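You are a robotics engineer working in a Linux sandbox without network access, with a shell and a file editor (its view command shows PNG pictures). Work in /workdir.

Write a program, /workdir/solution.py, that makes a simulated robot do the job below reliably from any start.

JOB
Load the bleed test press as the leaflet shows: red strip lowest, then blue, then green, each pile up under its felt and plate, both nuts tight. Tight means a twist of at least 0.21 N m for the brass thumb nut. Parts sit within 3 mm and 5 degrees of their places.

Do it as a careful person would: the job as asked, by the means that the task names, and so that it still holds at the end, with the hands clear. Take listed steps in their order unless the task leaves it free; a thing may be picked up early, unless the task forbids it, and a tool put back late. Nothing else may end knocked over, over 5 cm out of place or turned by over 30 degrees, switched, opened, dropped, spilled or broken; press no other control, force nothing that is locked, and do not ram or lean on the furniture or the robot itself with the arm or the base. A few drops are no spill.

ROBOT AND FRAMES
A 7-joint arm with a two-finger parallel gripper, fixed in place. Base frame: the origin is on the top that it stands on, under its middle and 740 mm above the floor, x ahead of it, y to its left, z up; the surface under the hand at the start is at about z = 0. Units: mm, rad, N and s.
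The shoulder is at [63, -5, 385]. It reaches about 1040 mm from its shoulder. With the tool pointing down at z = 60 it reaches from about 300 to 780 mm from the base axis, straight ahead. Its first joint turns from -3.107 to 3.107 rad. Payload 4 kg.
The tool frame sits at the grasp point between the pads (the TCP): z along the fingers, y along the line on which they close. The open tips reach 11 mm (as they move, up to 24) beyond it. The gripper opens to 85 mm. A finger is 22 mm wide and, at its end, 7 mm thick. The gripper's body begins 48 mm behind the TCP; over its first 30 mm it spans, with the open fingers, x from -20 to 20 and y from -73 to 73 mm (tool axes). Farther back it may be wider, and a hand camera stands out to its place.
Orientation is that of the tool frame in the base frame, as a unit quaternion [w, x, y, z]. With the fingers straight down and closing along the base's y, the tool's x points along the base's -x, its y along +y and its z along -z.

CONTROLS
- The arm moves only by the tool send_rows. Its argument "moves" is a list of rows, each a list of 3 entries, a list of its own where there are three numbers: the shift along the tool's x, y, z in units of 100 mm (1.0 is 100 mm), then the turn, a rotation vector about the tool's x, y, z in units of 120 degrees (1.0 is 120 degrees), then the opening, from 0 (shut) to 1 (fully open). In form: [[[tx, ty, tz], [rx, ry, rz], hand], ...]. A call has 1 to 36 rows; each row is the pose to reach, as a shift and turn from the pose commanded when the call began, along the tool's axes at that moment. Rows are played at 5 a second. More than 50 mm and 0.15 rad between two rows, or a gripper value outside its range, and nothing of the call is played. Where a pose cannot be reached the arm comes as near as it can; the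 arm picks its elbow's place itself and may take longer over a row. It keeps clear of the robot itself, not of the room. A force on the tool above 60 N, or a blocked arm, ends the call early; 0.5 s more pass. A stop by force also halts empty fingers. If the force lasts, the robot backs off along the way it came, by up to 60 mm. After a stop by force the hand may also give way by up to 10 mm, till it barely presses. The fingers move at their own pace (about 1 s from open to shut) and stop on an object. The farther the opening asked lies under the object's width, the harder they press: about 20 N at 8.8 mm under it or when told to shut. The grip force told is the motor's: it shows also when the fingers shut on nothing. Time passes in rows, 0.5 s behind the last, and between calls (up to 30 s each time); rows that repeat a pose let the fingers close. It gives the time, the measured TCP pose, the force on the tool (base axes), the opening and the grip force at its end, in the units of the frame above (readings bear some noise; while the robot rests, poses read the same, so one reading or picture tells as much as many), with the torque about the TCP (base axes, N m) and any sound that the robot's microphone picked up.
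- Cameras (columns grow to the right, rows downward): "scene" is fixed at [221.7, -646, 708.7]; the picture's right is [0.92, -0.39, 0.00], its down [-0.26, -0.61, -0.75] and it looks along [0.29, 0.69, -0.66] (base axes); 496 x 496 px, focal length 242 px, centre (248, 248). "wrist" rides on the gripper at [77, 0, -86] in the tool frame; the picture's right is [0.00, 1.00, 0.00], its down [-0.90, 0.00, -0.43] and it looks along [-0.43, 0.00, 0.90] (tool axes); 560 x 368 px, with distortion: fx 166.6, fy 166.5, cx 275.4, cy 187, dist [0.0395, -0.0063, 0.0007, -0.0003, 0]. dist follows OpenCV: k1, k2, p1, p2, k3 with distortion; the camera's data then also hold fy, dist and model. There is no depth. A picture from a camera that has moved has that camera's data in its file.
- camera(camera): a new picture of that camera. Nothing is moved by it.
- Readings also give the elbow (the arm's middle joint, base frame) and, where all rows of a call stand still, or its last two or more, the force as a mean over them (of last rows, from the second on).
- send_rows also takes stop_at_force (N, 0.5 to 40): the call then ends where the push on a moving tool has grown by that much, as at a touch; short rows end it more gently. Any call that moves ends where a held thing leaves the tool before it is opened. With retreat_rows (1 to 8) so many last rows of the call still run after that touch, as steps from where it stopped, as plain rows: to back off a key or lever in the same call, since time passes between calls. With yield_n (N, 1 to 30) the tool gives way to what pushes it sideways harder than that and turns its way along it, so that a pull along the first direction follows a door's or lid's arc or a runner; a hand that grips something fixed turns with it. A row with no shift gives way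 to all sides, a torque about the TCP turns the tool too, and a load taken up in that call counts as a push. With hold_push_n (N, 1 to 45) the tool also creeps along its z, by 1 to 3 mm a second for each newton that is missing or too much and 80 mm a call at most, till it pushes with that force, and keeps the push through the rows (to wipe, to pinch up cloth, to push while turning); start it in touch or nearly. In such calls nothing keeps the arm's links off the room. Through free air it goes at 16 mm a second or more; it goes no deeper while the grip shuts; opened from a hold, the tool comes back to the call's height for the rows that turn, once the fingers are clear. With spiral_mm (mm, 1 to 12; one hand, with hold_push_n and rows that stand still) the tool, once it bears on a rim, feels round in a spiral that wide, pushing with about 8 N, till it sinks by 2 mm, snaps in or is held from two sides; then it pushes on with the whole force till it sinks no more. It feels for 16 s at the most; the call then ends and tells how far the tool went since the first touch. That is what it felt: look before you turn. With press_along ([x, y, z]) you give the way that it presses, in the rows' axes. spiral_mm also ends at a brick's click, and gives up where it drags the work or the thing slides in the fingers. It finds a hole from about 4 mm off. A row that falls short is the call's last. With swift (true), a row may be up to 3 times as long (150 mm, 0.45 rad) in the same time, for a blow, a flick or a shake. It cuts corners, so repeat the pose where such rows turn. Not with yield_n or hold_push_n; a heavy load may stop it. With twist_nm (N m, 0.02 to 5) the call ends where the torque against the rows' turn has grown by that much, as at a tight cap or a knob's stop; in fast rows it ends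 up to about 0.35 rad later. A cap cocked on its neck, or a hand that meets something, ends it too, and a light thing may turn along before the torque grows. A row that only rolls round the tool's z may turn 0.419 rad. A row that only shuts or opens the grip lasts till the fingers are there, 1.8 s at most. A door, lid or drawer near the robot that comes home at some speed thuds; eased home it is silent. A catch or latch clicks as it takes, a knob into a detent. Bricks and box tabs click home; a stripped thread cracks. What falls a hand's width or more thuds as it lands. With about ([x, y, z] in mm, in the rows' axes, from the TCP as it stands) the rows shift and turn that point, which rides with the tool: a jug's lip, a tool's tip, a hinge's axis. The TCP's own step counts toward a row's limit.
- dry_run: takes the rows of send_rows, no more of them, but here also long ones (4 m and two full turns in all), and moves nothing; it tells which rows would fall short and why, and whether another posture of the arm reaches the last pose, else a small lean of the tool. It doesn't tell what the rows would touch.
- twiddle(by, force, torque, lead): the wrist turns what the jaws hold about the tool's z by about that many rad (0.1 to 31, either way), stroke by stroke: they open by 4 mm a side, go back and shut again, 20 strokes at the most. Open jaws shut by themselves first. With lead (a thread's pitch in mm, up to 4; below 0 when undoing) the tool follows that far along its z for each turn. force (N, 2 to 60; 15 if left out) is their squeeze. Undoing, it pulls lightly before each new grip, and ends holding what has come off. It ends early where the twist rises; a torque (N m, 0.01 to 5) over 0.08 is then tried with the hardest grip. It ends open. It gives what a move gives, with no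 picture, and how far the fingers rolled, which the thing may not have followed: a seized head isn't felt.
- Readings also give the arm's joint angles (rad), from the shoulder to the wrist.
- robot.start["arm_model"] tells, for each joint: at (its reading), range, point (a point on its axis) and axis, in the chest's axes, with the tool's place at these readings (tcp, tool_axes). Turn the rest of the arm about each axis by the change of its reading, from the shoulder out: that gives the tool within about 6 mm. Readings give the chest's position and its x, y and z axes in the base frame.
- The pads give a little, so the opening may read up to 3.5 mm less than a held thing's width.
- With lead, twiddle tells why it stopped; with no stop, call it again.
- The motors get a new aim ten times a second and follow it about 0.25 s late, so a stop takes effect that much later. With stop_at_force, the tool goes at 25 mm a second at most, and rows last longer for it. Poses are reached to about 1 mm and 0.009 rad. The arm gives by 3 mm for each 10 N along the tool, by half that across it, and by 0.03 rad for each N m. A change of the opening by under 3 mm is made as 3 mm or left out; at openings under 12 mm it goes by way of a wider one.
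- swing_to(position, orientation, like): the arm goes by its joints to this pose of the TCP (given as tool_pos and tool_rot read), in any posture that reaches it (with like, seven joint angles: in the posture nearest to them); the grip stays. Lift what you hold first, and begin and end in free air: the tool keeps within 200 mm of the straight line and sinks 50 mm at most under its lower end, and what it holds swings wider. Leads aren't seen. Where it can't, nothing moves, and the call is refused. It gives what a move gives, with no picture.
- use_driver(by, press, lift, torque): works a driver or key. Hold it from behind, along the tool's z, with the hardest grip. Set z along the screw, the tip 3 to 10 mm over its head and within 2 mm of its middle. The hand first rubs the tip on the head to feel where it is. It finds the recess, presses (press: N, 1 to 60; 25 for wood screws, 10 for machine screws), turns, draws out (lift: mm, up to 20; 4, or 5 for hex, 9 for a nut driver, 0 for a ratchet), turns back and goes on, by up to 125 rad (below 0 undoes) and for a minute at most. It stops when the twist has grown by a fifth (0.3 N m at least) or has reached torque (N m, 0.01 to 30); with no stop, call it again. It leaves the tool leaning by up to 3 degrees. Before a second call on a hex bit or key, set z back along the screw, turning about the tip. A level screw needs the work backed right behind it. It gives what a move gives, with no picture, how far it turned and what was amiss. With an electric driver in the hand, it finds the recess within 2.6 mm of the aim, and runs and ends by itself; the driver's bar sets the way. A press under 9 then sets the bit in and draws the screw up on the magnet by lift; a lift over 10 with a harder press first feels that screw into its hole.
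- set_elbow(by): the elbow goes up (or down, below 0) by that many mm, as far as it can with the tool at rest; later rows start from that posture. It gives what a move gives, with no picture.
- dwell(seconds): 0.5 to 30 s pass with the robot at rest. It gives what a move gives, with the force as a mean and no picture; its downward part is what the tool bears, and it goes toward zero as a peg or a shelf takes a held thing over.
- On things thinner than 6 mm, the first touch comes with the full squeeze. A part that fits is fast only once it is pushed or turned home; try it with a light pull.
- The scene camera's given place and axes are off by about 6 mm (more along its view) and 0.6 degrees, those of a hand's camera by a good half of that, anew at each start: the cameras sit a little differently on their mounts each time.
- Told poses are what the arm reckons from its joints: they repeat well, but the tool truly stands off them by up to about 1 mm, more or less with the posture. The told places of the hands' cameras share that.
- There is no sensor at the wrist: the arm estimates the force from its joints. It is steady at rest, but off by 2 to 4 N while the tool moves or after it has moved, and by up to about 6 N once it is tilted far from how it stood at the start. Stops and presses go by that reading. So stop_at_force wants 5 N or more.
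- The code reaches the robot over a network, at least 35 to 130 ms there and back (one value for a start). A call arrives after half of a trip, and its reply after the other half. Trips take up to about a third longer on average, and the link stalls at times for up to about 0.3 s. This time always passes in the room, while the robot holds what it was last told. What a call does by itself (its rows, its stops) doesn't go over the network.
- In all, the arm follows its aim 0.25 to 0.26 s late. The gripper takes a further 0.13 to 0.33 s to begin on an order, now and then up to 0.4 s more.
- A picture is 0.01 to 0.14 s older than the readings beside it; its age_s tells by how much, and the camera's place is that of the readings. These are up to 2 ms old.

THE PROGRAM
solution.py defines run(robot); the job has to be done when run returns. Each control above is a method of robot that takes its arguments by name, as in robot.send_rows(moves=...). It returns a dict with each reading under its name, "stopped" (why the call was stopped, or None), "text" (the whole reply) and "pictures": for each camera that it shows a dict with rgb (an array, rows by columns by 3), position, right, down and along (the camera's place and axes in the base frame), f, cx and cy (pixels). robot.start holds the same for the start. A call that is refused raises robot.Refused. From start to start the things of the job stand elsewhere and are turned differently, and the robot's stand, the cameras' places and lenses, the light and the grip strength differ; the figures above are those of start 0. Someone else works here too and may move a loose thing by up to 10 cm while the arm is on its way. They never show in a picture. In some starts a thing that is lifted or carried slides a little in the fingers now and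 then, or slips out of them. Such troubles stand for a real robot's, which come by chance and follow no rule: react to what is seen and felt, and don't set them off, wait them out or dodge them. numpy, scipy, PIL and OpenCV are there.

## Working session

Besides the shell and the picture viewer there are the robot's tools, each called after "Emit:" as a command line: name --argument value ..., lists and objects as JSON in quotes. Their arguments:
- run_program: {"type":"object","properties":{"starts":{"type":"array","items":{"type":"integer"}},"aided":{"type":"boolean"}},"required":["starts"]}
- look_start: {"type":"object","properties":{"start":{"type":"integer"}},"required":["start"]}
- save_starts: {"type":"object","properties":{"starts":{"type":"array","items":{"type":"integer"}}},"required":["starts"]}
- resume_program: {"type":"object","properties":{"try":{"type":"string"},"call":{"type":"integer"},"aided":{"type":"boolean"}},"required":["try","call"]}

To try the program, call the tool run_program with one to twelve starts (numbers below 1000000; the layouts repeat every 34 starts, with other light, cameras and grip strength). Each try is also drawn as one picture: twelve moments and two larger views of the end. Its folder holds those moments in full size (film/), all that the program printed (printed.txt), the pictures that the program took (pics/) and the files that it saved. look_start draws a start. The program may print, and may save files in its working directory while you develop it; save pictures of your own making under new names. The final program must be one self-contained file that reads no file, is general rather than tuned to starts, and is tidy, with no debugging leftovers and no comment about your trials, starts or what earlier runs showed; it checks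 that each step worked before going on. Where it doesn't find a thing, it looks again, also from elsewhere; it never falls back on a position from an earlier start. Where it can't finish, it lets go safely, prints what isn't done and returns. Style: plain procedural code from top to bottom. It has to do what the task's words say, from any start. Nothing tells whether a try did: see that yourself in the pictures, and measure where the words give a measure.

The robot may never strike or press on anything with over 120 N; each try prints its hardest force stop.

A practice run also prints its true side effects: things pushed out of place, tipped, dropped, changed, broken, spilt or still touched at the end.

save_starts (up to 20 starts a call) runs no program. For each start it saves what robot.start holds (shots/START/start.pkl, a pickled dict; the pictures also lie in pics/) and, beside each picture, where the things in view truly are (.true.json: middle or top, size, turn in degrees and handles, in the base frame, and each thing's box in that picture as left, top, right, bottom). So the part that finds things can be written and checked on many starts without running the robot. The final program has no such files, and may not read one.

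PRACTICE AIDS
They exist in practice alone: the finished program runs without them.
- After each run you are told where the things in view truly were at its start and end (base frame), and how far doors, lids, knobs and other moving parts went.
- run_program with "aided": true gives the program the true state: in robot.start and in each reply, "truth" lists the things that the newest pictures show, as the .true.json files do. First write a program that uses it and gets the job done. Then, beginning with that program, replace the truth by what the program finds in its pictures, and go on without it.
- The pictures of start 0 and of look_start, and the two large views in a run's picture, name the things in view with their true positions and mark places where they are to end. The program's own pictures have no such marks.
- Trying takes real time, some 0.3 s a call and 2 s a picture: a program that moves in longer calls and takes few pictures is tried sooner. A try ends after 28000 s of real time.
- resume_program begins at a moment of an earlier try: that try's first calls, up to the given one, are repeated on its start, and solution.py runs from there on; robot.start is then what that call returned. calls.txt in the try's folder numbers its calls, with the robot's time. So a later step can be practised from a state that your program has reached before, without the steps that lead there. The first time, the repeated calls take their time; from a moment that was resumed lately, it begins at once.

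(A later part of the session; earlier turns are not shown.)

```bash
cd /workdir && for s in 6 7 11 12; do echo == $s; awk '/PUT nut/{f=1} f' runs/021_start$s/log.txt | grep -v -E "PLAN|locate|measure_hold|follow_press" | cut -c1-210; done
```

```text
== 6
 649.6 PUT nut True
 653.4   fit look_at_nut nut v 68 (489.0 -98.1 97.8 y-0.1 t0.0) s0.78 m0.78 err[1.0 -1.1 z2.8 y0.0] tilt 0
 760.1   fit look_at_nut nut v 69 (489.1 -97.8 91.2 y-0.1 t0.0) s0.75 m0.75 err[1.1 -0.8 z2.2 y0.0] tilt 0
 811.5   fit look_at_nut nut v 70 (489.1 -98.1 89.1 y-0.1 t0.0) s0.69 m0.69 err[1.1 -1.1 z2.1 y0.0] tilt 0
 816.6   STOP stopped in row 11: the force on the tool changed by as much  (488.8 -97.1 123.0 y70.2 t0.3) F [-0.9, 1.6, 2.7] T 0.07 op 34.8  ['feel_to', 'reach_nut']
 840.1 PICK nut True op 27.6 grip 25.7 tip 3.0
 842.1   hold (371.5 -214.9 131.9 y-0.1 t0.2) err[-1.5 -0.9 z-1.1 y0.0] tilt 0 tip 2.9 op 27.6
 851.4   STOP stopped in row 14: the force on the tool changed by as much  (372.0 -97.4 134.1 y-0.3 t0.4) F [0.1, 1.5, 0.5] T -0.07 op 27.6  ['feel_to', 'work_down']
 856.2   STOP stopped in row 7: the force on the tool changed by as much a (372.0 -97.7 125.9 y0.1 t0.2) F [-0.9, 0.3, 1.0] T 0.09 op 27.6  ['lower_onto_posts', 'put_in']
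 858.8 PUT nut True
 862.3   fit look_at_nut nut v 74 (372.5 -97.6 99.8 y-0.1 t0.0) s0.72 m0.72 err[0.5 -0.6 z0.8 y0.0] tilt 7
 957.4   fit look_at_nut nut v 75 (372.0 -97.2 92.9 y-0.1 t0.0) s0.56 m0.56 err[0.0 -1.2 z0.9 y0.0] tilt 0
1020.6   fit look_at_nut nut v 76 (372.3 -97.5 90.3 y-0.1 t0.0) s0.56 m0.56 err[0.3 -1.5 z1.3 y0.0] tilt 0
1045.4   fit look_at_nut nut v 77 (488.9 -98.4 89.6 y-0.1 t0.0) s0.69 m0.69 err[0.9 -1.4 z2.6 y0.0] tilt 0
1080.5   fit look_at_nut nut v 78 (488.9 -98.2 89.7 y-0.1 t0.0) s0.62 m0.62 err[0.9 -1.2 z2.7 y0.0] tilt 0
1101.7   STOP the twist at the wrist rose to the torque asked for (488.1 -98.2 117.7 y47.9 t0.6) F [0.9, 1.0, 0.5] T 0.03 op 41.2  ['fasten_nuts', 'run']
1101.7 NUT 58.0 0.32 True q [-0.4  0.8 -0.3  1.9  0.3  0.6  0.8] : 0.384 strokes: 2 stopp ([(95.0, -176.0)], [-1.0])
1107.5   fit look_at_nut nut v 80 (372.5 -96.9 89.6 y-0.1 t0.0) s0.61 m0.61 err[0.5 -1.9 z1.6 y0.0] tilt 0
1128.3   STOP the twist at the wrist rose to the torque asked for (371.6 -97.1 119.6 y47.4 t0.3) F [0.0, 0.2, 0.0] T -0.09 op 42.4  ['fasten_nuts', 'run']
1128.3 NUT -58.0 0.32 True q [-0.5  0.6 -0.2  2.3  0.4  0.3  0.7] : 0.297 strokes: 2 stopp ([(96.0, -26.0)], [-1.0])
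1134.1   fit look_at_nut nut v 82 (489.0 -98.3 90.0 y-0.1 t0.0) s0.69 m0.69 err[1.0 -1.3 z3.0 y0.0] tilt 0
1152.1   STOP the twist at the wrist rose to the torque asked for (487.6 -98.7 121.8 y49.6 t0.1) F [-0.3, -0.1, -0.2] T 0.05 op 42.4  ['fasten_nuts', 'run']
1152.1 NUT 58.0 0.28 True q [-0.4  0.7 -0.3  1.9  0.4  0.6  0.8] : 0.279 strokes: 2 stopp ([(95.0, -174.0)], [-1.0])
1157.9   fit look_at_nut nut v 84 (372.5 -96.7 89.7 y-0.1 t0.0) s0.50 m0.50 err[0.5 -1.7 z1.7 y0.0] tilt 0
1179.1   STOP the twist at the wrist rose to the torque asked for (371.3 -97.6 120.1 y50.1 t0.1) F [-0.4, 1.1, 0.2] T -0.08 op 42.4  ['fasten_nuts', 'run']
1179.1 NUT -58.0 0.28 True q [-0.5  0.6 -0.2  2.2  0.4  0.3  0.8] : 0.035 strokes: 2 stopp ([(96.0, -24.0)], [-1.0])
== 7
 487.8 PUT nut True
 491.3   fit look_at_nut nut v 50 (489.0 199.7 96.2 y-0.2 t0.0) s0.75 m0.75 err[1.0 -0.3 z1.2 y0.0] tilt 0
 604.9   fit look_at_nut nut v 51 (489.1 199.7 90.4 y-0.2 t0.0) s0.69 m0.69 err[1.1 -0.3 z1.4 y0.0] tilt 0
 657.7 PICK nut True op 27.7 grip 39.0 tip 2.6
 659.4   hold (371.9 82.8 132.1 y0.0 t0.1) err[0.9 -0.3 z0.1 y0.0] tilt 1 tip 2.5 op 27.7
 668.8   STOP stopped in row 10: the force on the tool changed by as much  (373.0 199.7 123.4 y0.0 t0.5) F [0.1, 0.4, 1.9] T -0.01 op 27.7  ['lower_onto_posts', 'put_in']
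 671.5 PUT nut True
 675.4   fit look_at_nut nut v 55 (372.7 199.5 96.4 y-0.2 t0.0) s0.56 m0.56 err[0.7 -0.5 z0.4 y0.0] tilt 5
 779.5   fit look_at_nut nut v 56 (372.6 199.8 91.9 y-0.2 t0.0) s0.62 m0.62 err[0.6 -0.2 z-0.1 y0.0] tilt 0
 834.2   fit look_at_nut nut v 57 (372.8 199.9 89.6 y-0.2 t0.0) s0.38 m0.38 err[0.8 -0.1 z0.6 y0.0] tilt 0
 860.3   fit survey_press press v 61 (430.4 199.8 0.0 y-0.3 t0.0) s0.96 m0.96 err[0.4 -0.2 z0.0 y-0.3] tilt 0
 860.3 SURVEY (430.4 199.8 0.0 y-0.3 t0.0) err[0.4 -0.2 z0.0 y-0.3] tilt 0
 869.6   fit look_at_nut nut v 62 (372.5 200.1 89.6 y-0.3 t0.0) s0.75 m0.75 err[0.5 0.1 z0.6 y0.0] tilt 0
 890.8   fit look_at_nut nut v 63 (489.1 199.5 87.7 y-0.3 t0.0) s0.81 m0.81 err[1.1 -0.5 z0.7 y0.0] tilt 0
 911.8   STOP the twist at the wrist rose to the torque asked for (488.5 198.9 120.8 y94.8 t0.5) F [-0.5, -0.4, 0.7] T 0.03 op 41.0  ['fasten_nuts', 'run']
 911.8 NUT 58.0 0.32 True q [ 0.1  0.8 -0.4  1.8  0.5  0.7  0.8] : 0.017 strokes: 2 stopp ([(95.0, 54.0)], [0.0])
 918.5   fit look_at_nut nut v 65 (372.9 199.6 89.0 y-0.3 t0.0) s0.50 m0.50 err[0.9 -0.4 z0.0 y0.0] tilt 0
 944.3   fit look_at_nut nut v 66 (372.6 199.9 87.9 y-0.3 t0.0) s0.50 m0.50 err[0.6 -0.1 z-0.1 y0.0] tilt 0
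 971.7   STOP the twist at the wrist rose to the torque asked for (372.8 200.1 117.5 y-57.4 t0.1) F [0.4, 1.4, -1.0] T -0.04 op 41.0  ['fasten_nuts', 'run']
 971.7 NUT -58.0 0.32 True q [ 0.9  0.7  0.4  2.1 -0.6  0.4 -1. ] : 2.793 strokes: 3 stopp ([(95.0, -72.0)], [0.0])
 979.4   fit look_at_nut nut v 68 (489.1 199.6 87.7 y-0.3 t0.0) s0.69 m0.69 err[1.1 -0.4 z0.7 y0.0] tilt 0
1000.4   STOP the twist at the wrist rose to the torque asked for (488.2 199.9 120.1 y99.8 t0.5) F [-1.3, 0.3, -0.8] T 0.12 op 41.0  ['fasten_nuts', 'run']
1000.4 NUT 58.0 0.28 True q [ 0.1  0.8 -0.5  1.7  0.5  0.7  0.9] : 0.035 strokes: 2 stopp ([(95.0, 55.0)], [0.0])
1007.4   fit look_at_nut nut v 70 (372.8 199.7 87.9 y-0.3 t0.0) s0.56 m0.56 err[0.8 -0.3 z0.9 y0.0] tilt 0
1028.0   STOP the twist at the wrist rose to the torque asked for (372.1 199.4 118.3 y104.5 t0.5) F [-3.3, -0.5, -0.4] T 0.06 op 41.0  ['fasten_nuts', 'run']
1028.0 NUT -58.0 0.28 True q [ 0.4  0.7 -0.3  2.1  0.4  0.4  0.8] : 0.017 strokes: 2 stopp ([(95.0, -88.0)], [0.0])
== 11
 547.1 PUT nut True
 551.3   fit look_at_nut nut v 61 (488.7 249.8 96.4 y0.1 t0.0) s0.62 m0.62 err[0.7 -0.2 z1.4 y0.0] tilt 0
 661.1   fit look_at_nut nut v 62 (488.8 250.2 89.8 y0.1 t0.0) s0.78 m0.78 err[0.8 0.2 z0.8 y0.0] tilt 0
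 694.0 PICK nut True op 27.9 grip 21.4 tip 2.5
 696.6   hold (372.0 131.8 132.0 y0.1 t0.0) err[-0.0 -0.2 z0.0 y0.0] tilt 0 tip 2.3 op 27.9
 710.1   STOP stopped in row 8: the force on the tool changed by as much a (372.1 249.9 121.4 y0.2 t0.1) F [0.7, -2.3, -0.4] T -0.07 op 27.9  ['lower_onto_posts', 'put_in']
 712.8 PUT nut True
 717.0   fit look_at_nut nut v 66 (372.2 250.4 96.2 y0.1 t0.0) s0.69 m0.69 err[0.2 0.4 z1.2 y0.0] tilt 0
 803.8   STOP stopped in row 2: the held thing left the tool; the commande (362.6 252.1 146.7 y122.8 t1.6) F [0.0, -2.1, -2.2] T -0.09 op 0.0  ['rise', 'let_go']
== 12
 604.6 PUT nut True
 608.6   fit look_at_nut nut v 61 (150.2 -503.7 96.0 y135.1 t0.0) s0.83 m0.83 err[-0.6 0.3 z1.0 y0.0] tilt 0
 718.3   fit look_at_nut nut v 62 (150.4 -503.5 89.0 y135.1 t0.0) s0.56 m0.56 err[-0.6 0.1 z0.0 y0.0] tilt 0
 742.9 PICK nut True op 27.6 grip 28.0 tip 3.0
 744.8   hold (315.5 -501.6 132.1 y-44.9 t0.1) err[0.8 -0.1 z0.1 y0.0] tilt 1 tip 3.0 op 27.6
 755.9   STOP stopped in row 9: the force on the tool changed by as much a (232.1 -585.5 122.2 y-45.0 t0.3) F [1.2, 0.2, 1.4] T -0.14 op 27.6  ['lower_onto_posts', 'put_in']
 758.6 PUT nut True
 762.5   fit look_at_nut nut v 66 (232.1 -585.8 96.1 y135.1 t0.0) s0.75 m0.75 err[-0.7 0.5 z1.1 y0.0] tilt 0
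 777.8   fit look_at_nut nut v 67 (231.9 -585.8 95.9 y135.1 t0.0) s0.75 m0.75 err[-0.5 0.6 z0.9 y0.0] tilt 0
 789.6   fit look_at_nut nut v 68 (232.0 -585.9 95.9 y135.1 t0.0) s0.81 m0.81 err[-0.6 0.6 z0.9 y0.0] tilt 0
 804.9   fit look_at_nut nut v 69 (232.1 -585.7 95.9 y135.1 t0.0) s0.78 m0.78 err[-0.6 0.5 z0.9 y0.0] tilt 0
 820.1   fit look_at_nut nut v 70 (232.1 -585.9 96.2 y135.1 t0.0) s0.78 m0.78 err[-0.7 0.6 z1.2 y0.0] tilt 0
```

```bash
cd /workdir; ls; wc -l src/*.py; cat src/a_head.py src/c_move.py
```

```text
build.sh
d0.npy
dev.py
devlib.py
eyes.pkl
kin0.py
lay.py
m1.py
m2.py
mkres.py
mont.py
nuts.py
pics
rel.py
runs
shots
solution.py
src
src_v1
src_v2
start0
sv.py
t1.py
t10.py
t11.py
t12.py
t13.py
t14.py
t15.py
t16.py
t17.py
t18.py
t2.py
t3.py
t4.py
t5.py
t6.py
t7.py
t8.py
t9.py
tab.py
tplan.py
tr.py
vis0.py
x1.py
   95 src/a_head.py
  154 src/b_arm.py
   93 src/c_move.py
  138 src/d_see.py
  164 src/d_tfit.py
   88 src/e_plan.py
  487 src/f_steps.py
   64 src/z_debug.py
 1283 total
"""Load the bleed test press: strip, felt and plate three times, then the bar, then both nuts.

Lengths are in mm and angles in rad. A pose is a 4 x 4 matrix in the base frame. The frame of a
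part lies in the middle of its underside, with x along its length and z up.
"""
from types import SimpleNamespace as Record

import cv2
import numpy as np
from scipy.ndimage import gaussian_filter1d, map_coordinates
from scipy.optimize import least_squares
from scipy.spatial.transform import Rotation

# size: outer measures. width: what the jaws hold. tip: height of the finger tips over the underside.
# rest: height of the underside where the thing is laid out. holes: the x and z of each. rim: length, width
# and height of the top's edge as pictures show it. foot: height of the edge that they show at a near side.
STRIP = dict(size=(90, 40, 11), width=40, tip=-1.5, rest=17, holes=(), rim=(88, 38.5, 10.3), foot=0.5)
KINDS = {
    "red strip": Record(**STRIP),
    "blue strip": Record(**STRIP),
    "green strip": Record(**STRIP),
    "felt": Record(size=(90, 40, 4), width=40, tip=-4, rest=17, holes=(), rim=(90, 39.5, 4), foot=4),
    "plate": Record(size=(140, 56, 5), width=56, tip=-6.5, rest=17, holes=((-58, 2), (58, 2)), rim=(140, 55.4, 5), foot=0),
    "bar": Record(size=(144, 44, 10), width=14, tip=11.5, rest=0, holes=((-58, 10), (58, 10)), rim=(144, 43.6, 10), foot=0),
    "nut": Record(size=(28, 28, 16), width=28, tip=3, rest=0, holes=((0, 16),), rim=(27.4, 27.4, 16), foot=7.5),
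    "press": Record(size=(160, 85, 18), rest=0, rim=(158, 83.4, 18)),
}
STACK = ["red strip", "felt", "plate", "blue strip", "felt", "plate", "green strip", "felt", "plate", "bar"]
POST_X, POST_TOP = 58.0, 110.0
THREAD, PITCH = 7.0, 1.25  # a nut drops on its post till it is THREAD over the bar
STROKE = 2.9  # the hand's roll in one stroke on a nut
TWISTS = (0.32, 0.28)  # N m, to tighten a nut and to try it; both well over the 0.21 asked for
TRAVEL_Z, BESIDE = 132.0, 118.0  # how high a part is carried, and how far from the press it is looked at
LEAFLET_LEAN = np.radians(25)
# The lower drawings on the leaflet: the place of each along it and up it, its width and its height.
DRAWINGS = [(-161, 48, 50, 50), (-80, 45, 48, 44), (20, 52, 72, 64), (141, 50, 110, 60)] + [(79 * k, 131, 52, 40) for k in range(-2, 3)]
PRESS_MARK = (94.6, 44.2, 18)  # the rectangle drawn on the press
FINGER = (9.8, -9.5, 42.3, 50.4, 9.4)  # an open finger's front, rear, inner and outer side and tip
DEGREES = np.array([1, 1, 1] + [np.pi / 180] * 3)

job = Record()


# ---------------------------------------------------------------- poses

def shift(x=0.0, y=0.0, z=0.0):
    pose = np.eye(4)
    pose[:3, 3] = x, y, z
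    return pose


def turn(x=0.0, y=0.0, z=0.0):
    pose = np.eye(4)
    pose[:3, :3] = Rotation.from_rotvec([x, y, z]).as_matrix()
    return pose


def nudge(sixes):
    """The pose for a shift and a turn vector, or the poses for rows of them."""
    poses = np.zeros(np.shape(sixes)[:-1] + (4, 4))
    poses[..., :3, :3] = Rotation.from_rotvec(sixes[..., 3:]).as_matrix()
    poses[..., :3, 3], poses[..., 3, 3] = sixes[..., :3], 1
    return poses


def six_of(pose):
    return np.r_[pose[:3, 3], Rotation.from_matrix(pose[:3, :3]).as_rotvec()]


def carry(pose, points):
    return points @ np.swapaxes(pose[..., :3, :3], -1, -2) + pose[..., None, :3, 3]


def yaw_of(pose):
    return np.arctan2(pose[..., 1, 0], pose[..., 0, 0])


def wrap(angle, period=2 * np.pi):
    return (angle + period / 2) % period - period / 2


def apart(a, b):
    return np.hypot(*(a[:2, 3] - b[:2, 3]))


def distance(a, b):
    return np.linalg.norm(a[:3, 3] - b[:3, 3])


inv = np.linalg.inv
DOWN = turn(x=np.pi)
HALF_TURN = turn(z=np.pi)
NO_LOAD = np.zeros((0, 4))


# ---------------------------------------------------------------- moving

def note(reply):
    """Keep the readings of a reply; tell whether its call ran to the end."""
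    job.tool = shift(*reply["tool_pos"])
    job.tool[:3, :3] = Rotation.from_quat(np.roll(reply["tool_rot"], -1)).as_matrix()
    job.joints = np.array(reply["joint angles"])
    job.opening = reply["opening"]
    return not reply["stopped"]


def play(sixes, **options):
    rows = [[list(six[:3] / 100), list(six[3:] / np.radians(120)), job.jaws / 85] for six in sixes]
    return note(job.robot.send_rows(moves=rows, **options))


def set_jaws(opening):
    job.jaws = min(opening, 85)
    play(np.zeros((3, 6)))


def move(*poses, step=30, **options):
    """Go in straight lines through tool poses; tell whether the last was reached."""
    sixes = [np.zeros(6)]
    for pose in poses:
        six = six_of(inv(job.tool) @ pose)
        change = six - sixes[-1]
        count = max(np.linalg.norm(change[:3]) / step, np.linalg.norm(change[3:]) / 0.1, 1)
        sixes += list(np.linspace(sixes[-1], six, int(np.ceil(count)) + 1)[1:])
    if len(sixes) > 37:
        return move(*poses, step=1.3 * step, **options)
    return play(sixes[1:], **options) and distance(job.tool, poses[-1]) < 5


def feel_to(pose, step, force):
    """Go gently down to a tool pose; tell whether it was reached. A touch counts when it comes twice at one place."""
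    left, opening = np.inf, job.opening
    for extra in (0, 3, 3, 3):
        if extra:
            move(shift(z=2) @ job.tool)
        if move(pose, step=step, stop_at_force=force + extra):
            return True
        before, left = left, distance(job.tool, pose)
        if left > before - 1.2 or job.opening < opening - 3:
            break
    return False


def settle(pose, within=0.3):
    """Work off what the arm has fallen short of a pose."""
    for _ in range(4):
        error = six_of(inv(job.tool) @ pose)
        if apart(job.tool, pose) + 30 * np.linalg.norm(error[3:]) < within + 0.1 and abs(error[2]) < 0.7:
            return
        move(pose)


def rise(height=TRAVEL_Z + 25):
    if job.tool[2, 3] < height:
        move(shift(z=height - job.tool[2, 3]) @ job.tool)


def travel(pose, joints=None, load=NO_LOAD):
    """Swing through free air to a tool pose, by way of a higher one where the direct swing comes too near to something."""
    balls = np.vstack([hand_balls(job.opening), load])
    blocks = fixed_blocks() + press_blocks() + [block(shift(), 4000, 4000, 0, 70)]
    if joints is None:
        (joints,), (able,) = inverse(pose[None])
        if not able or clearance(joints[None], balls, blocks)[0] < 5:
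            return False
    halfway = (job.joints + joints) / 2
    vias = np.repeat(forward(halfway[None])[0], 6, 0)
    middle = (job.tool[:3, 3] + pose[:3, 3]) / 2
    inward = [*(job.centre[:2] - middle[:2]), 0]
    vias[:, :3, 3] = [middle + np.multiply(part, inward) + [0, 0, up] for up in (20, 90, 180) for part in (0, 0.6)]
    routes = [[]] + [[(via, posture)] for via, posture, able in zip(vias, *inverse(vias, np.tile(halfway, (6, 1)))) if able]
    enough = min(20, clearance(np.array([job.joints, joints]), balls, blocks).min() - 2)

    def room(route):
        postures = np.array([job.joints] + [posture for _, posture in route] + [joints])
        return min(enough, clearance(np.linspace(postures[:-1], postures[1:], 24).reshape(-1, 7), balls, blocks).min())

    for target, posture in max(routes, key=room) + [(pose, joints)]:
        quaternion = np.roll(Rotation.from_matrix(target[:3, :3]).as_quat(), 1)
        try:
            done = note(job.robot.swing_to(position=list(target[:3, 3]), orientation=list(quaternion), like=list(posture)))
        except job.robot.Refused:
            done = move(target)
        if not done:
            return False
    return distance(job.tool, pose) < 8
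```

```bash
cd /workdir; cat src/f_steps.py
```

```text
# ---------------------------------------------------------------- taking stock

def upright(point, height, swivel=0.0):
    """The tool pointing down over a point, its camera turned by swivel from straight away from the arm."""
    away = point[:2] - job.arm.points[0][:2]
    return shift(*point[:2], height) @ turn(z=np.arctan2(away[1], away[0]) + swivel) @ DOWN


def look_round(point, height):
    """Views with the camera on four sides of a point, from as near to it as the hand gets."""
    views = []
    for swivel in np.array([2.2, 0.75, -0.75, -2.2]) * (1 if job.joints[6] > 0 else -1):
        if any(travel(upright(point + part * (job.centre - point), height, swivel)) for part in (0, 0.2, 0.4, 0.6)):
            views.append(look())
    return views


def look_about():
    """Views from high over the table, beyond both ends of the press and on its free side."""
    points = [(job.press @ shift(x, y * away_from_leaflet()))[:3, 3] for x, y in ((-220, 30), (0, 180), (220, 30))]
    points.sort(key=lambda point: np.linalg.norm(point - job.tool[:3, 3]))
    rise(220)
    return [look() for point in points if any(travel(upright(point + part * (job.centre - point), 300)) for part in (0, 0.25, 0.5))]


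def find_work_area(views):
    """The point between the specimens and the plates; where they don't show, one near the hand."""
    spots = [spot(views, kind, job.tool[:3, 3], 600, KINDS[kind].rest, fixed_blocks())[0] for kind in ("green strip", "plate")]
    if min(score for score, _ in spots) < 0.25 or apart(spots[0][1], spots[1][1]) > 750:
        return job.tool[:3, 3] * 0.9
    return (spots[0][1][:3, 3] + spots[1][1][:3, 3]) / 2


def seat_camera(views):
    """Fit the hand camera's seat on the open fingers. Give a view, in the tool frame, in which only they are dark."""
    bright = np.sort([view.rgb for view in views], 0)[-2]
    fingers = Record(**{**vars(views[0]), "rgb": bright, "pose": np.eye(4), "opening": None})
    pose = best_outline([fingers], "fingers", np.eye(4), (4, 4, 7, 0, 0, 0))
    seen = fit([fingers], "fingers", pose, (3, 3, 3, 0, 0, 0.3))
    if seen.share > 0.7:
        job.eye = inv(seen.pose) @ job.eye
    return fingers


def find_press():
    """Find the press and the leaflet, and fit the hand camera's seat on the press. Give the views taken."""
    start = job.robot.start["pictures"]
    views = [as_view(start["scene"], False), as_view(start["wrist"], True)]
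    set_jaws(85)
    for _ in range(4):
        rise(320)
        job.centre = find_work_area(views)
        high = look_round(job.centre, 320)
        fingers = seat_camera(high) if len(high) > 1 else None
        for score, pose in spot(high, "press", job.centre, 260, 0, fixed_blocks(), 2) if fingers else ():
            rough = fit(high, "press", pose, (5, 5, 0, 0, 0, 3))
            if score > 0.35 and rough.share > 0.3:
                job.press, job.centre, eye = rough.pose, rough.pose[:3, 3], job.eye
                low = look_round(job.centre, 150)
                exact = fit(high + low, "press", job.press, (5, 5, 0, 0, 0, 3), (), (4, 3, 2, 1.5), fingers)
                if exact.share > 0.7:
                    job.press = exact.pose
                    job.leaflet = find_leaflet(high + low)
                    return high + low
                job.press, job.eye = None, eye
                break
        views = high + [look("scene")]
    raise RuntimeError("the press was not found")


def overlaps(pose, other, kind):
    length, width, _ = KINDS[kind].size
    x, y, _ = np.abs((inv(other) @ pose)[:3, 3])
    return x < length / 2 + 4 and y < width / 2 + 4


def take_stock(views):
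    """Note where the parts are laid out, and the boards under them."""
    wanted = STACK + ["nut", "nut"]
    for kind in sorted(set(wanted)):
        count = wanted.count(kind)
        for score, pose in spot(views, kind, job.centre, 470, KINDS[kind].rest, fixed_blocks(), count + 3):
            taken = overlaps(pose, job.press, "press") or any(overlaps(pose, part.pose, part.kind) for part in job.parts)
            if score > 0.42 and not taken and count:
                job.parts.append(Record(kind=kind, pose=pose))
                count -= 1
    job.boards = [block(part.pose, KINDS[part.kind].size[0], KINDS[part.kind].size[1] + 20, -17, -12)
                  for part in job.parts if KINDS[part.kind].rest]


# ---------------------------------------------------------------- looking again

def see_press(views, pose, hidden=()):
    stack = [block(pose, 142, 56, 19, job.level)] * (job.stacked > 2) + [block(pose, 92, 42, 19, job.level)] * (job.stacked > 0)
    return fit(views, "press", pose, (3, 3, 0, 0, 0, 2), stack + list(hidden))


def follow_press(view, hidden=()):
    """Follow the press, should it have shifted a little; tell whether the view shows it."""
    seen = see_press([view], job.press, hidden)
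    if seen.share > 0.5 and apart(seen.pose, job.press) + 60 * abs(yaw_of(inv(job.press) @ seen.pose)) > 1.8:
        job.press = seen.pose
    return seen.share > 0.4


def survey_press():
    """Measure the press anew from all sides, wherever it has been moved to. Give the views taken."""
    rise(175)
    set_jaws(85)
    for _ in range(3):
        views = look_round(job.centre, 175)
        seen = see_press(views, job.press)
        if seen.share > 0.6:
            job.press, job.centre = seen.pose, seen.pose[:3, 3]
            return views
        views += look_round(job.centre, 300)
        fits = [see_press(views, facing_like("press", pose, job.press)) for _, pose in spot(views, "press", job.centre, 160, 0, (), 3)]
        job.press = max(fits + [seen], key=lambda seen: seen.share).pose
        job.centre = job.press[:3, 3]
    raise RuntimeError("the press was lost from sight")


def see_part(views, kind, pose, spread):
    """Fit a part that lies within a spread of a pose."""
    spread, blocks = np.multiply(spread, [1, 1, 1, 1, 1, kind != "nut"]), post_blocks() * (kind != "nut")
    return fit(views, kind, best_outline(views, kind, pose, spread, blocks), np.minimum(spread, 3), blocks)


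def is_known(kind, pose):
    """Whether a part at this pose would be another of its kind, loose or put in before."""
    others = [part.pose for part in job.parts if part.kind == kind]
    others += [job.press @ shift(x, 0, height) for x, height in job.nutted.items() if kind == "nut"]
    buried = apart(pose, job.press) < 12 and pose[2, 3] < job.level - 4
    return buried or any(apart(pose, other) < 12 and abs(pose[2, 3] - other[2, 3]) < 3.5 + 6 * (kind == "nut") for other in others)


def search_near(views, kind, point):
    """The pose of a stray part that lies near a point in whatever way, or None."""
    undersides = {0, 9, 18, 27} | ({job.level, job.level + 8} if np.linalg.norm(point[:2] - job.centre[:2]) < 200 else set())
    spots = [pose for z in undersides for score, pose in spot(views, kind, point, 130, z, fixed_blocks(), 3) if score > 0.15]
    fits = [see_part(views, kind, pose, (3, 3, 4, 8, 6, 3)) for pose in spots]
    fits = [seen for seen in fits if seen.merit > 0.35 and seen.pose[2, 3] > -3 and not is_known(kind, seen.pose)]
    return max(fits, key=lambda seen: seen.merit).pose if fits else None


def search_widely(kind):
    """Look over the whole table for a stray part, and closely at the likeliest places."""
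    views = look_round(job.centre, 320) + look_about() + [look("scene")]
    spots = [found for z in (0, 17) for found in spot(views, kind, job.centre, 470, z, fixed_blocks(), 6)]
    tried = [part.pose for part in job.parts]
    for score, pose in sorted(spots, key=lambda found: -found[0]):
        if score > 0.15 and all(apart(pose, other) > 20 for other in tried) and len(tried) < len(job.parts) + 4:
            tried.append(pose)
            found = search_near(look_round(pose[:3, 3], 175), kind, pose[:3, 3])
            if found is not None:
                return found
    raise RuntimeError(f"a {kind} was not found")


def find_again(part, views):
    """Find a part that isn't where it was meant to be, beginning where it was last known and with views of the press."""
    point = part.pose[:3, 3]
    found = search_near(views if apart(part.pose, job.press) < 40 else look_round(point, 175), part.kind, point)
    part.pose = found if found is not None else search_widely(part.kind)


def at_seat(kind, pose, seat, within=2.1):
    off = six_of(inv(job.press @ seat) @ facing_like(kind, pose, job.press)) / DEGREES
    if KINDS[kind].holes:
        return np.hypot(*off[:2]) < 2.5 and abs(off[2]) < 4 and np.hypot(*off[3:5]) < 6
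    return np.hypot(*off[:2]) < within and abs(off[2]) < 3 and np.linalg.norm(off[3:]) < within + 1.5


def askew_top(views, within):
    """The strip or felt that was put in last, if the views show that it has shifted or gone."""
    kind = STACK[job.stacked - 1]
    if job.stacked and not KINDS[kind].holes:
        seat = shift(z=job.level - KINDS[kind].size[2])
        seen = see_part(views, kind, job.press @ seat, (4, 4, 0, 0, 0, 4))
        if seen.merit < 0.2 or seen.merit > 0.5 and not at_seat(kind, seen.pose, seat, within):
            return Record(kind=kind, pose=seen.pose)
    return None


# ---------------------------------------------------------------- picking up

def locate(part, spread):
    """Measure where a part lies under the hand; tell whether it is there."""
    seen = see_part([look()], part.kind, part.pose, (spread, spread, 0, 0, 0, 3))
    if seen.merit > 0.3:
        part.pose = seen.pose
    return seen.merit > 0.3


def holding(part):
    """Whether the fingers still hold the part, whose pose is noted as long as they do and where they lose it."""
    part.pose = job.tool @ inv(part.grasp)
    return abs(job.opening - KINDS[part.kind].width) < 4


def pick_up(part, seat):
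    """Take up a part so that it can go to its seat in the press; tell whether that worked."""
    spec = KINDS[part.kind]
    set_jaws(spec.width + 16)
    plan = plan_move(part, seat)
    if plan.cost == np.inf or not travel(plan.path[0], plan.joints) or not locate(part, 5):
        return False
    plan = plan_move(part, seat)
    if plan.cost == np.inf or not travel(plan.path[0], plan.joints):
        return False
    if not (move(*plan.path[1:3]) and locate(part, 2)):
        move(*plan.path[1::-1])
        return False
    pose = part.pose @ plan.facing
    path = pick_path(pose, plan.grasp, plan.sidestep)
    settle(path[2], 0.6)
    # The tips move forward as the jaws shut, so the open ones first feel whether there is room for that.
    growth = shift(z=tip_reach(spec.width) - tip_reach(job.opening) + 0.8)
    if not feel_to(path[3] @ growth, 2, 7):
        path[3] = path[3] @ shift(z=min((inv(path[3] @ growth) @ job.tool)[2, 3], 0))
    settle(path[3], 0.8)
    part.grasp = centred(inv(pose) @ job.tool)
    if tip_height(part.kind, part.grasp) < spec.size[2] + 16 * (part.kind == "bar") - 1.8:
        set_jaws(spec.width - 10 if spec.width > 20 else 0)
        if holding(part):
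            part.home = part.home if part.home is not None else part.pose
            job.held = part
            return move(*path[2::-1], step=20) and holding(part)
        set_jaws(spec.width + 16)
    move(*path[2::-1])
    return False


def measure_hold(view, part):
    """Note the grasp that the picture shows, since a part may slide and tip in the fingers."""
    kind, pose = part.kind, job.tool @ inv(part.grasp)
    loose = fit([view], kind, best_outline([view], kind, pose, (5, 0, 4, 3, 6, 0)), (3, 0.4, 3, 3, 4, 0.4))
    firm = fit([view], kind, best_outline([view], kind, pose, (4, 0, 0, 0, 0, 0)), (3, 0.4, 0.2, 0, 0.2, 0.4), (), (2.5, 1.5))
    seen = loose if loose.share > max(firm.share + 0.18, 0.5) else firm
    if seen.share > 0.35:
        part.grasp = centred(inv(seen.pose) @ job.tool)


def let_go():
    """Lay a part that is still held back where it came from, or else on the table under the hand, and lift the hand."""
    part, job.held = job.held, None
    if part is not None and holding(part):
        rise(TRAVEL_Z + 10)
        plan = plan_pick(Record(kind=part.kind, pose=part.home), part.grasp)
        path = plan.path
        if plan.cost == np.inf or not travel(path[0], plan.joints, load_balls(part.kind, part.grasp)):
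            path = pick_path(shift(*part.pose[:2, 3]) @ turn(z=yaw_of(part.pose)), part.grasp, 0)
        if holding(part) and feel_to(path[1], 5, 8) and move(path[2]):
            feel_to(shift(z=0.5) @ path[3], 2, 6)
        holding(part)
        set_jaws(KINDS[part.kind].width + 12)
        move(*[pose for pose in path[2::-1] if pose[2, 3] > job.tool[2, 3] - 1] or [job.tool])
    rise()


# ---------------------------------------------------------------- putting in

def work_down(part, place, height, step, aside):
    """Lower a held part over its place to a height, trying a little to each side where it catches on the posts.

    Give the place over which it got there, or None.
    """
    for x, y in ((0, 0), (1, 0), (-1, 0), (0, 1), (0, -1)):
        tried = place @ shift(x * aside, y * aside)
        over = tried @ shift(z=height - place[2, 3]) @ part.grasp
        if x or y:
            move(shift(z=3) @ job.tool)
            settle(shift(z=job.tool[2, 3] - over[2, 3]) @ over, 0.2)
        if feel_to(over, step, 6):
            return tried
        if not holding(part):
            break
    return None


def lower_onto_posts(part, place):
    """Thread a held part's holes over the posts and lower it to its place; tell whether it got there."""
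    above = shift(z=POST_TOP + 8 - place[2, 3]) @ place @ part.grasp
    move(above, step=10)
    settle(above, 0.2)
    place = work_down(part, place, POST_TOP - 7, 1, 1.6)
    if place is not None and part.kind != "nut":
        place = work_down(part, place, place[2, 3] + 7, 3, 1.0)
    if place is not None:
        move(shift(z=-2 if part.kind == "nut" else 0.5) @ place @ part.grasp, step=1.1, stop_at_force=6.5)
    return place is not None


def lower_between_posts(part, place):
    """Lower a held strip or felt till it, or the finger tips, are just over its bed; tell whether it got there."""
    lowest = shift(z=0.8 - min(tip_height(part.kind, part.grasp), 0)) @ place @ part.grasp
    move(shift(z=POST_TOP + 10 - place[2, 3]) @ place @ part.grasp)
    if not feel_to(shift(z=7) @ lowest, 5, 8):
        return False
    settle(shift(z=7) @ lowest)
    move(lowest, step=1, stop_at_force=7)
    return True


def put_in(part, seat):
    """Bring the held part to its seat in the press and let go; tell whether that worked."""
    kind = part.kind
    for _ in range(5):
        plan, planned = plan_place(kind, seat, part.grasp), part.grasp
        if plan.cost == np.inf or not travel(plan.path[0], plan.joints, load_balls(kind, planned)) or not holding(part):
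            return False
        view = look()
        measure_hold(view, part)
        ready = follow_press(view, [part_block(kind, job.tool @ inv(part.grasp), 3)]) and askew_top([view], 4.5) is None
        if not ready and not part.checked:
            part.checked = True
            return False
        if abs(six_of(inv(planned) @ part.grasp)[4]) > np.radians(4):
            continue
        place = job.press @ plan.seat
        above = place_path(place, part.grasp)[1]
        if not move(above):
            return False
        there = lower_onto_posts(part, place) if KINDS[kind].holes else lower_between_posts(part, place)
        if not holding(part):
            return False
        if there:
            job.held = None
            set_jaws(KINDS[kind].width + 12)
        move(shift(z=above[2, 3] - job.tool[2, 3]) @ job.tool, step=30 if there else 8)
        if there:
            return True
    return False


def lies_right(part, seat):
    """Look whether a strip or felt has come to lie on its seat; the posts see to that for the other parts."""
    if KINDS[part.kind].holes:
        return True
    seen = see_part([look()], part.kind, job.press @ seat, (3, 3, 0, 0, 0, 3))
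    return seen.merit > 0.35 and at_seat(part.kind, seen.pose, seat)


def choose(kind, seat):
    """Of the parts of a kind, the one that is easiest to take."""
    parts = [part for part in job.parts if part.kind == kind]
    if not parts:
        return Record(kind=kind, pose=search_widely(kind))
    part = min(parts, key=lambda part: plan_move(part, seat).cost) if parts[1:] else parts[0]
    job.parts = [other for other in job.parts if other is not part]
    return part


def bring(part, seat):
    """Get a part to its seat in the press, finding it again whenever it has been moved or has slipped away."""
    part.home, part.checked = None, False
    for _ in range(8):
        if pick_up(part, seat) and put_in(part, seat) and lies_right(part, seat):
            return
        let_go()
        views = survey_press()
        find_again(part, views)
        if at_seat(part.kind, part.pose, seat):
            return
        if apart(part.pose, job.press) < 90:
            part.checked = False
            continue
        top = askew_top(views, 2.4)
        if top is not None:
            job.stacked, job.level = job.stacked - 1, job.level - KINDS[top.kind].size[2]
            stack(top)
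    raise RuntimeError(f"a {part.kind} could not be put in")


def stack(part):
    bring(part, shift(z=job.level))
    job.stacked, job.level = job.stacked + 1, job.level + KINDS[part.kind].size[2]


# ---------------------------------------------------------------- the nuts

def nut_grip(x):
    """The tool's pose around the knurl of the nut on a post, rolled back for a stroke."""
    return upright((job.press @ shift(x))[:3, 3], job.nutted[x] + 6 + tip_reach(28), STROKE / 2)


def roll(angle, lead=0.0, wait=0):
    """Roll the tool about its own axis, following a thread's lead, after so many rows at rest."""
    angles = np.r_[np.zeros(wait), np.linspace(0, angle, int(abs(angle) / 0.4) + 2)[1:]]
    play([np.array([0, 0, lead * angle / (2 * np.pi), 0, 0, angle]) for angle in angles])


def look_at_nut(x):
    """Go over a post and note how high its nut sits."""
    rise()
    set_jaws(35)
    for last in (False, True):
        if not travel(upright((job.press @ shift(x))[:3, 3], 160)):
            raise RuntimeError("a post is out of reach")
        view = look()
        pressed = follow_press(view)
        seen = see_part([view], "nut", job.press @ shift(x, 0, job.nutted[x]), (0.5, 0.5, 3, 0, 0, 0))
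        if seen.merit > 0.4 and (pressed or last):
            job.nutted[x] = np.clip(seen.pose[2, 3], job.level, job.level + THREAD)
            return
        survey_press()
        set_jaws(35)
    raise RuntimeError("a nut is not on its post")


def reach_nut(x):
    look_at_nut(x)
    roll(-STROKE / 2)
    if not feel_to(nut_grip(x), 4, 8) and distance(job.tool, nut_grip(x)) > 4:
        raise RuntimeError("the fingers found no room around a nut")
    settle(nut_grip(x))


def stroke(x):
    """Grip the nut, turn it, let go and roll back."""
    set_jaws(0)
    if abs(job.opening - KINDS["nut"].width) > 4:
        raise RuntimeError("a nut is not on its post")
    roll(STROKE, PITCH)
    job.nutted[x] -= STROKE * PITCH / (2 * np.pi)
    job.jaws = 35
    roll(-STROKE, wait=2)
    settle(nut_grip(x), 0.9)


def run_down(x):
    """Turn a nut down its post till it is seen to be close over the bar."""
    for _ in range(5):
        reach_nut(x)
        close = job.nutted[x] < job.level + 2.5
        while job.nutted[x] > job.level + 1.2 and abs(job.joints[2]) < 0.8:
            stroke(x)
        if close:
            return
    raise RuntimeError("a nut does not go down its post")


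def tighten(x, twist):
    """Turn a nut with a hard grip till it stands a twist; tell whether it does."""
    for _ in range(4):
        reach_nut(x)
        reply = job.robot.twiddle(by=3.5, force=20, torque=twist, lead=PITCH)
        note(reply)
        job.jaws = job.opening
        if "torque asked" in (reply["stopped"] or ""):
            return True
    return False


def fasten_nuts():
    """Run both nuts down to the bar before either is tightened, so that the bar stays level. Then try both once more."""
    for x in (POST_X, -POST_X):
        seat = shift(x, 0, job.level + THREAD)
        bring(choose("nut", seat), seat)
        job.nutted[x] = job.level + THREAD
        run_down(x)
    for twist in TWISTS:
        tight = [tighten(x, twist) for x in (POST_X, -POST_X)]
    rise()
    if not all(tight):
        raise RuntimeError("the nuts did not come tight")


# ---------------------------------------------------------------- the job

def run(robot):
    job.robot, job.arm = robot, read_arm_model(robot.start)
    note(robot.start)
    job.eye = inv(job.tool) @ seat_of(robot.start["pictures"]["wrist"])
    job.press = job.leaflet = job.held = None
    job.parts, job.boards, job.nutted = [], [], {}
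    job.stacked, job.level = 0, KINDS["press"].size[2]
    try:
        take_stock(find_press() + look_about())
        for kind in STACK:
            stack(choose(kind, shift(z=job.level)))
        fasten_nuts()
        print("The press is loaded and both nuts are tight.")
    except (RuntimeError, robot.Refused) as trouble:
        let_go()
        print(f"Not done: {', '.join(STACK[job.stacked:] + ['tightening the nuts'])}. Reason: {trouble}.")
    rise(220)
```

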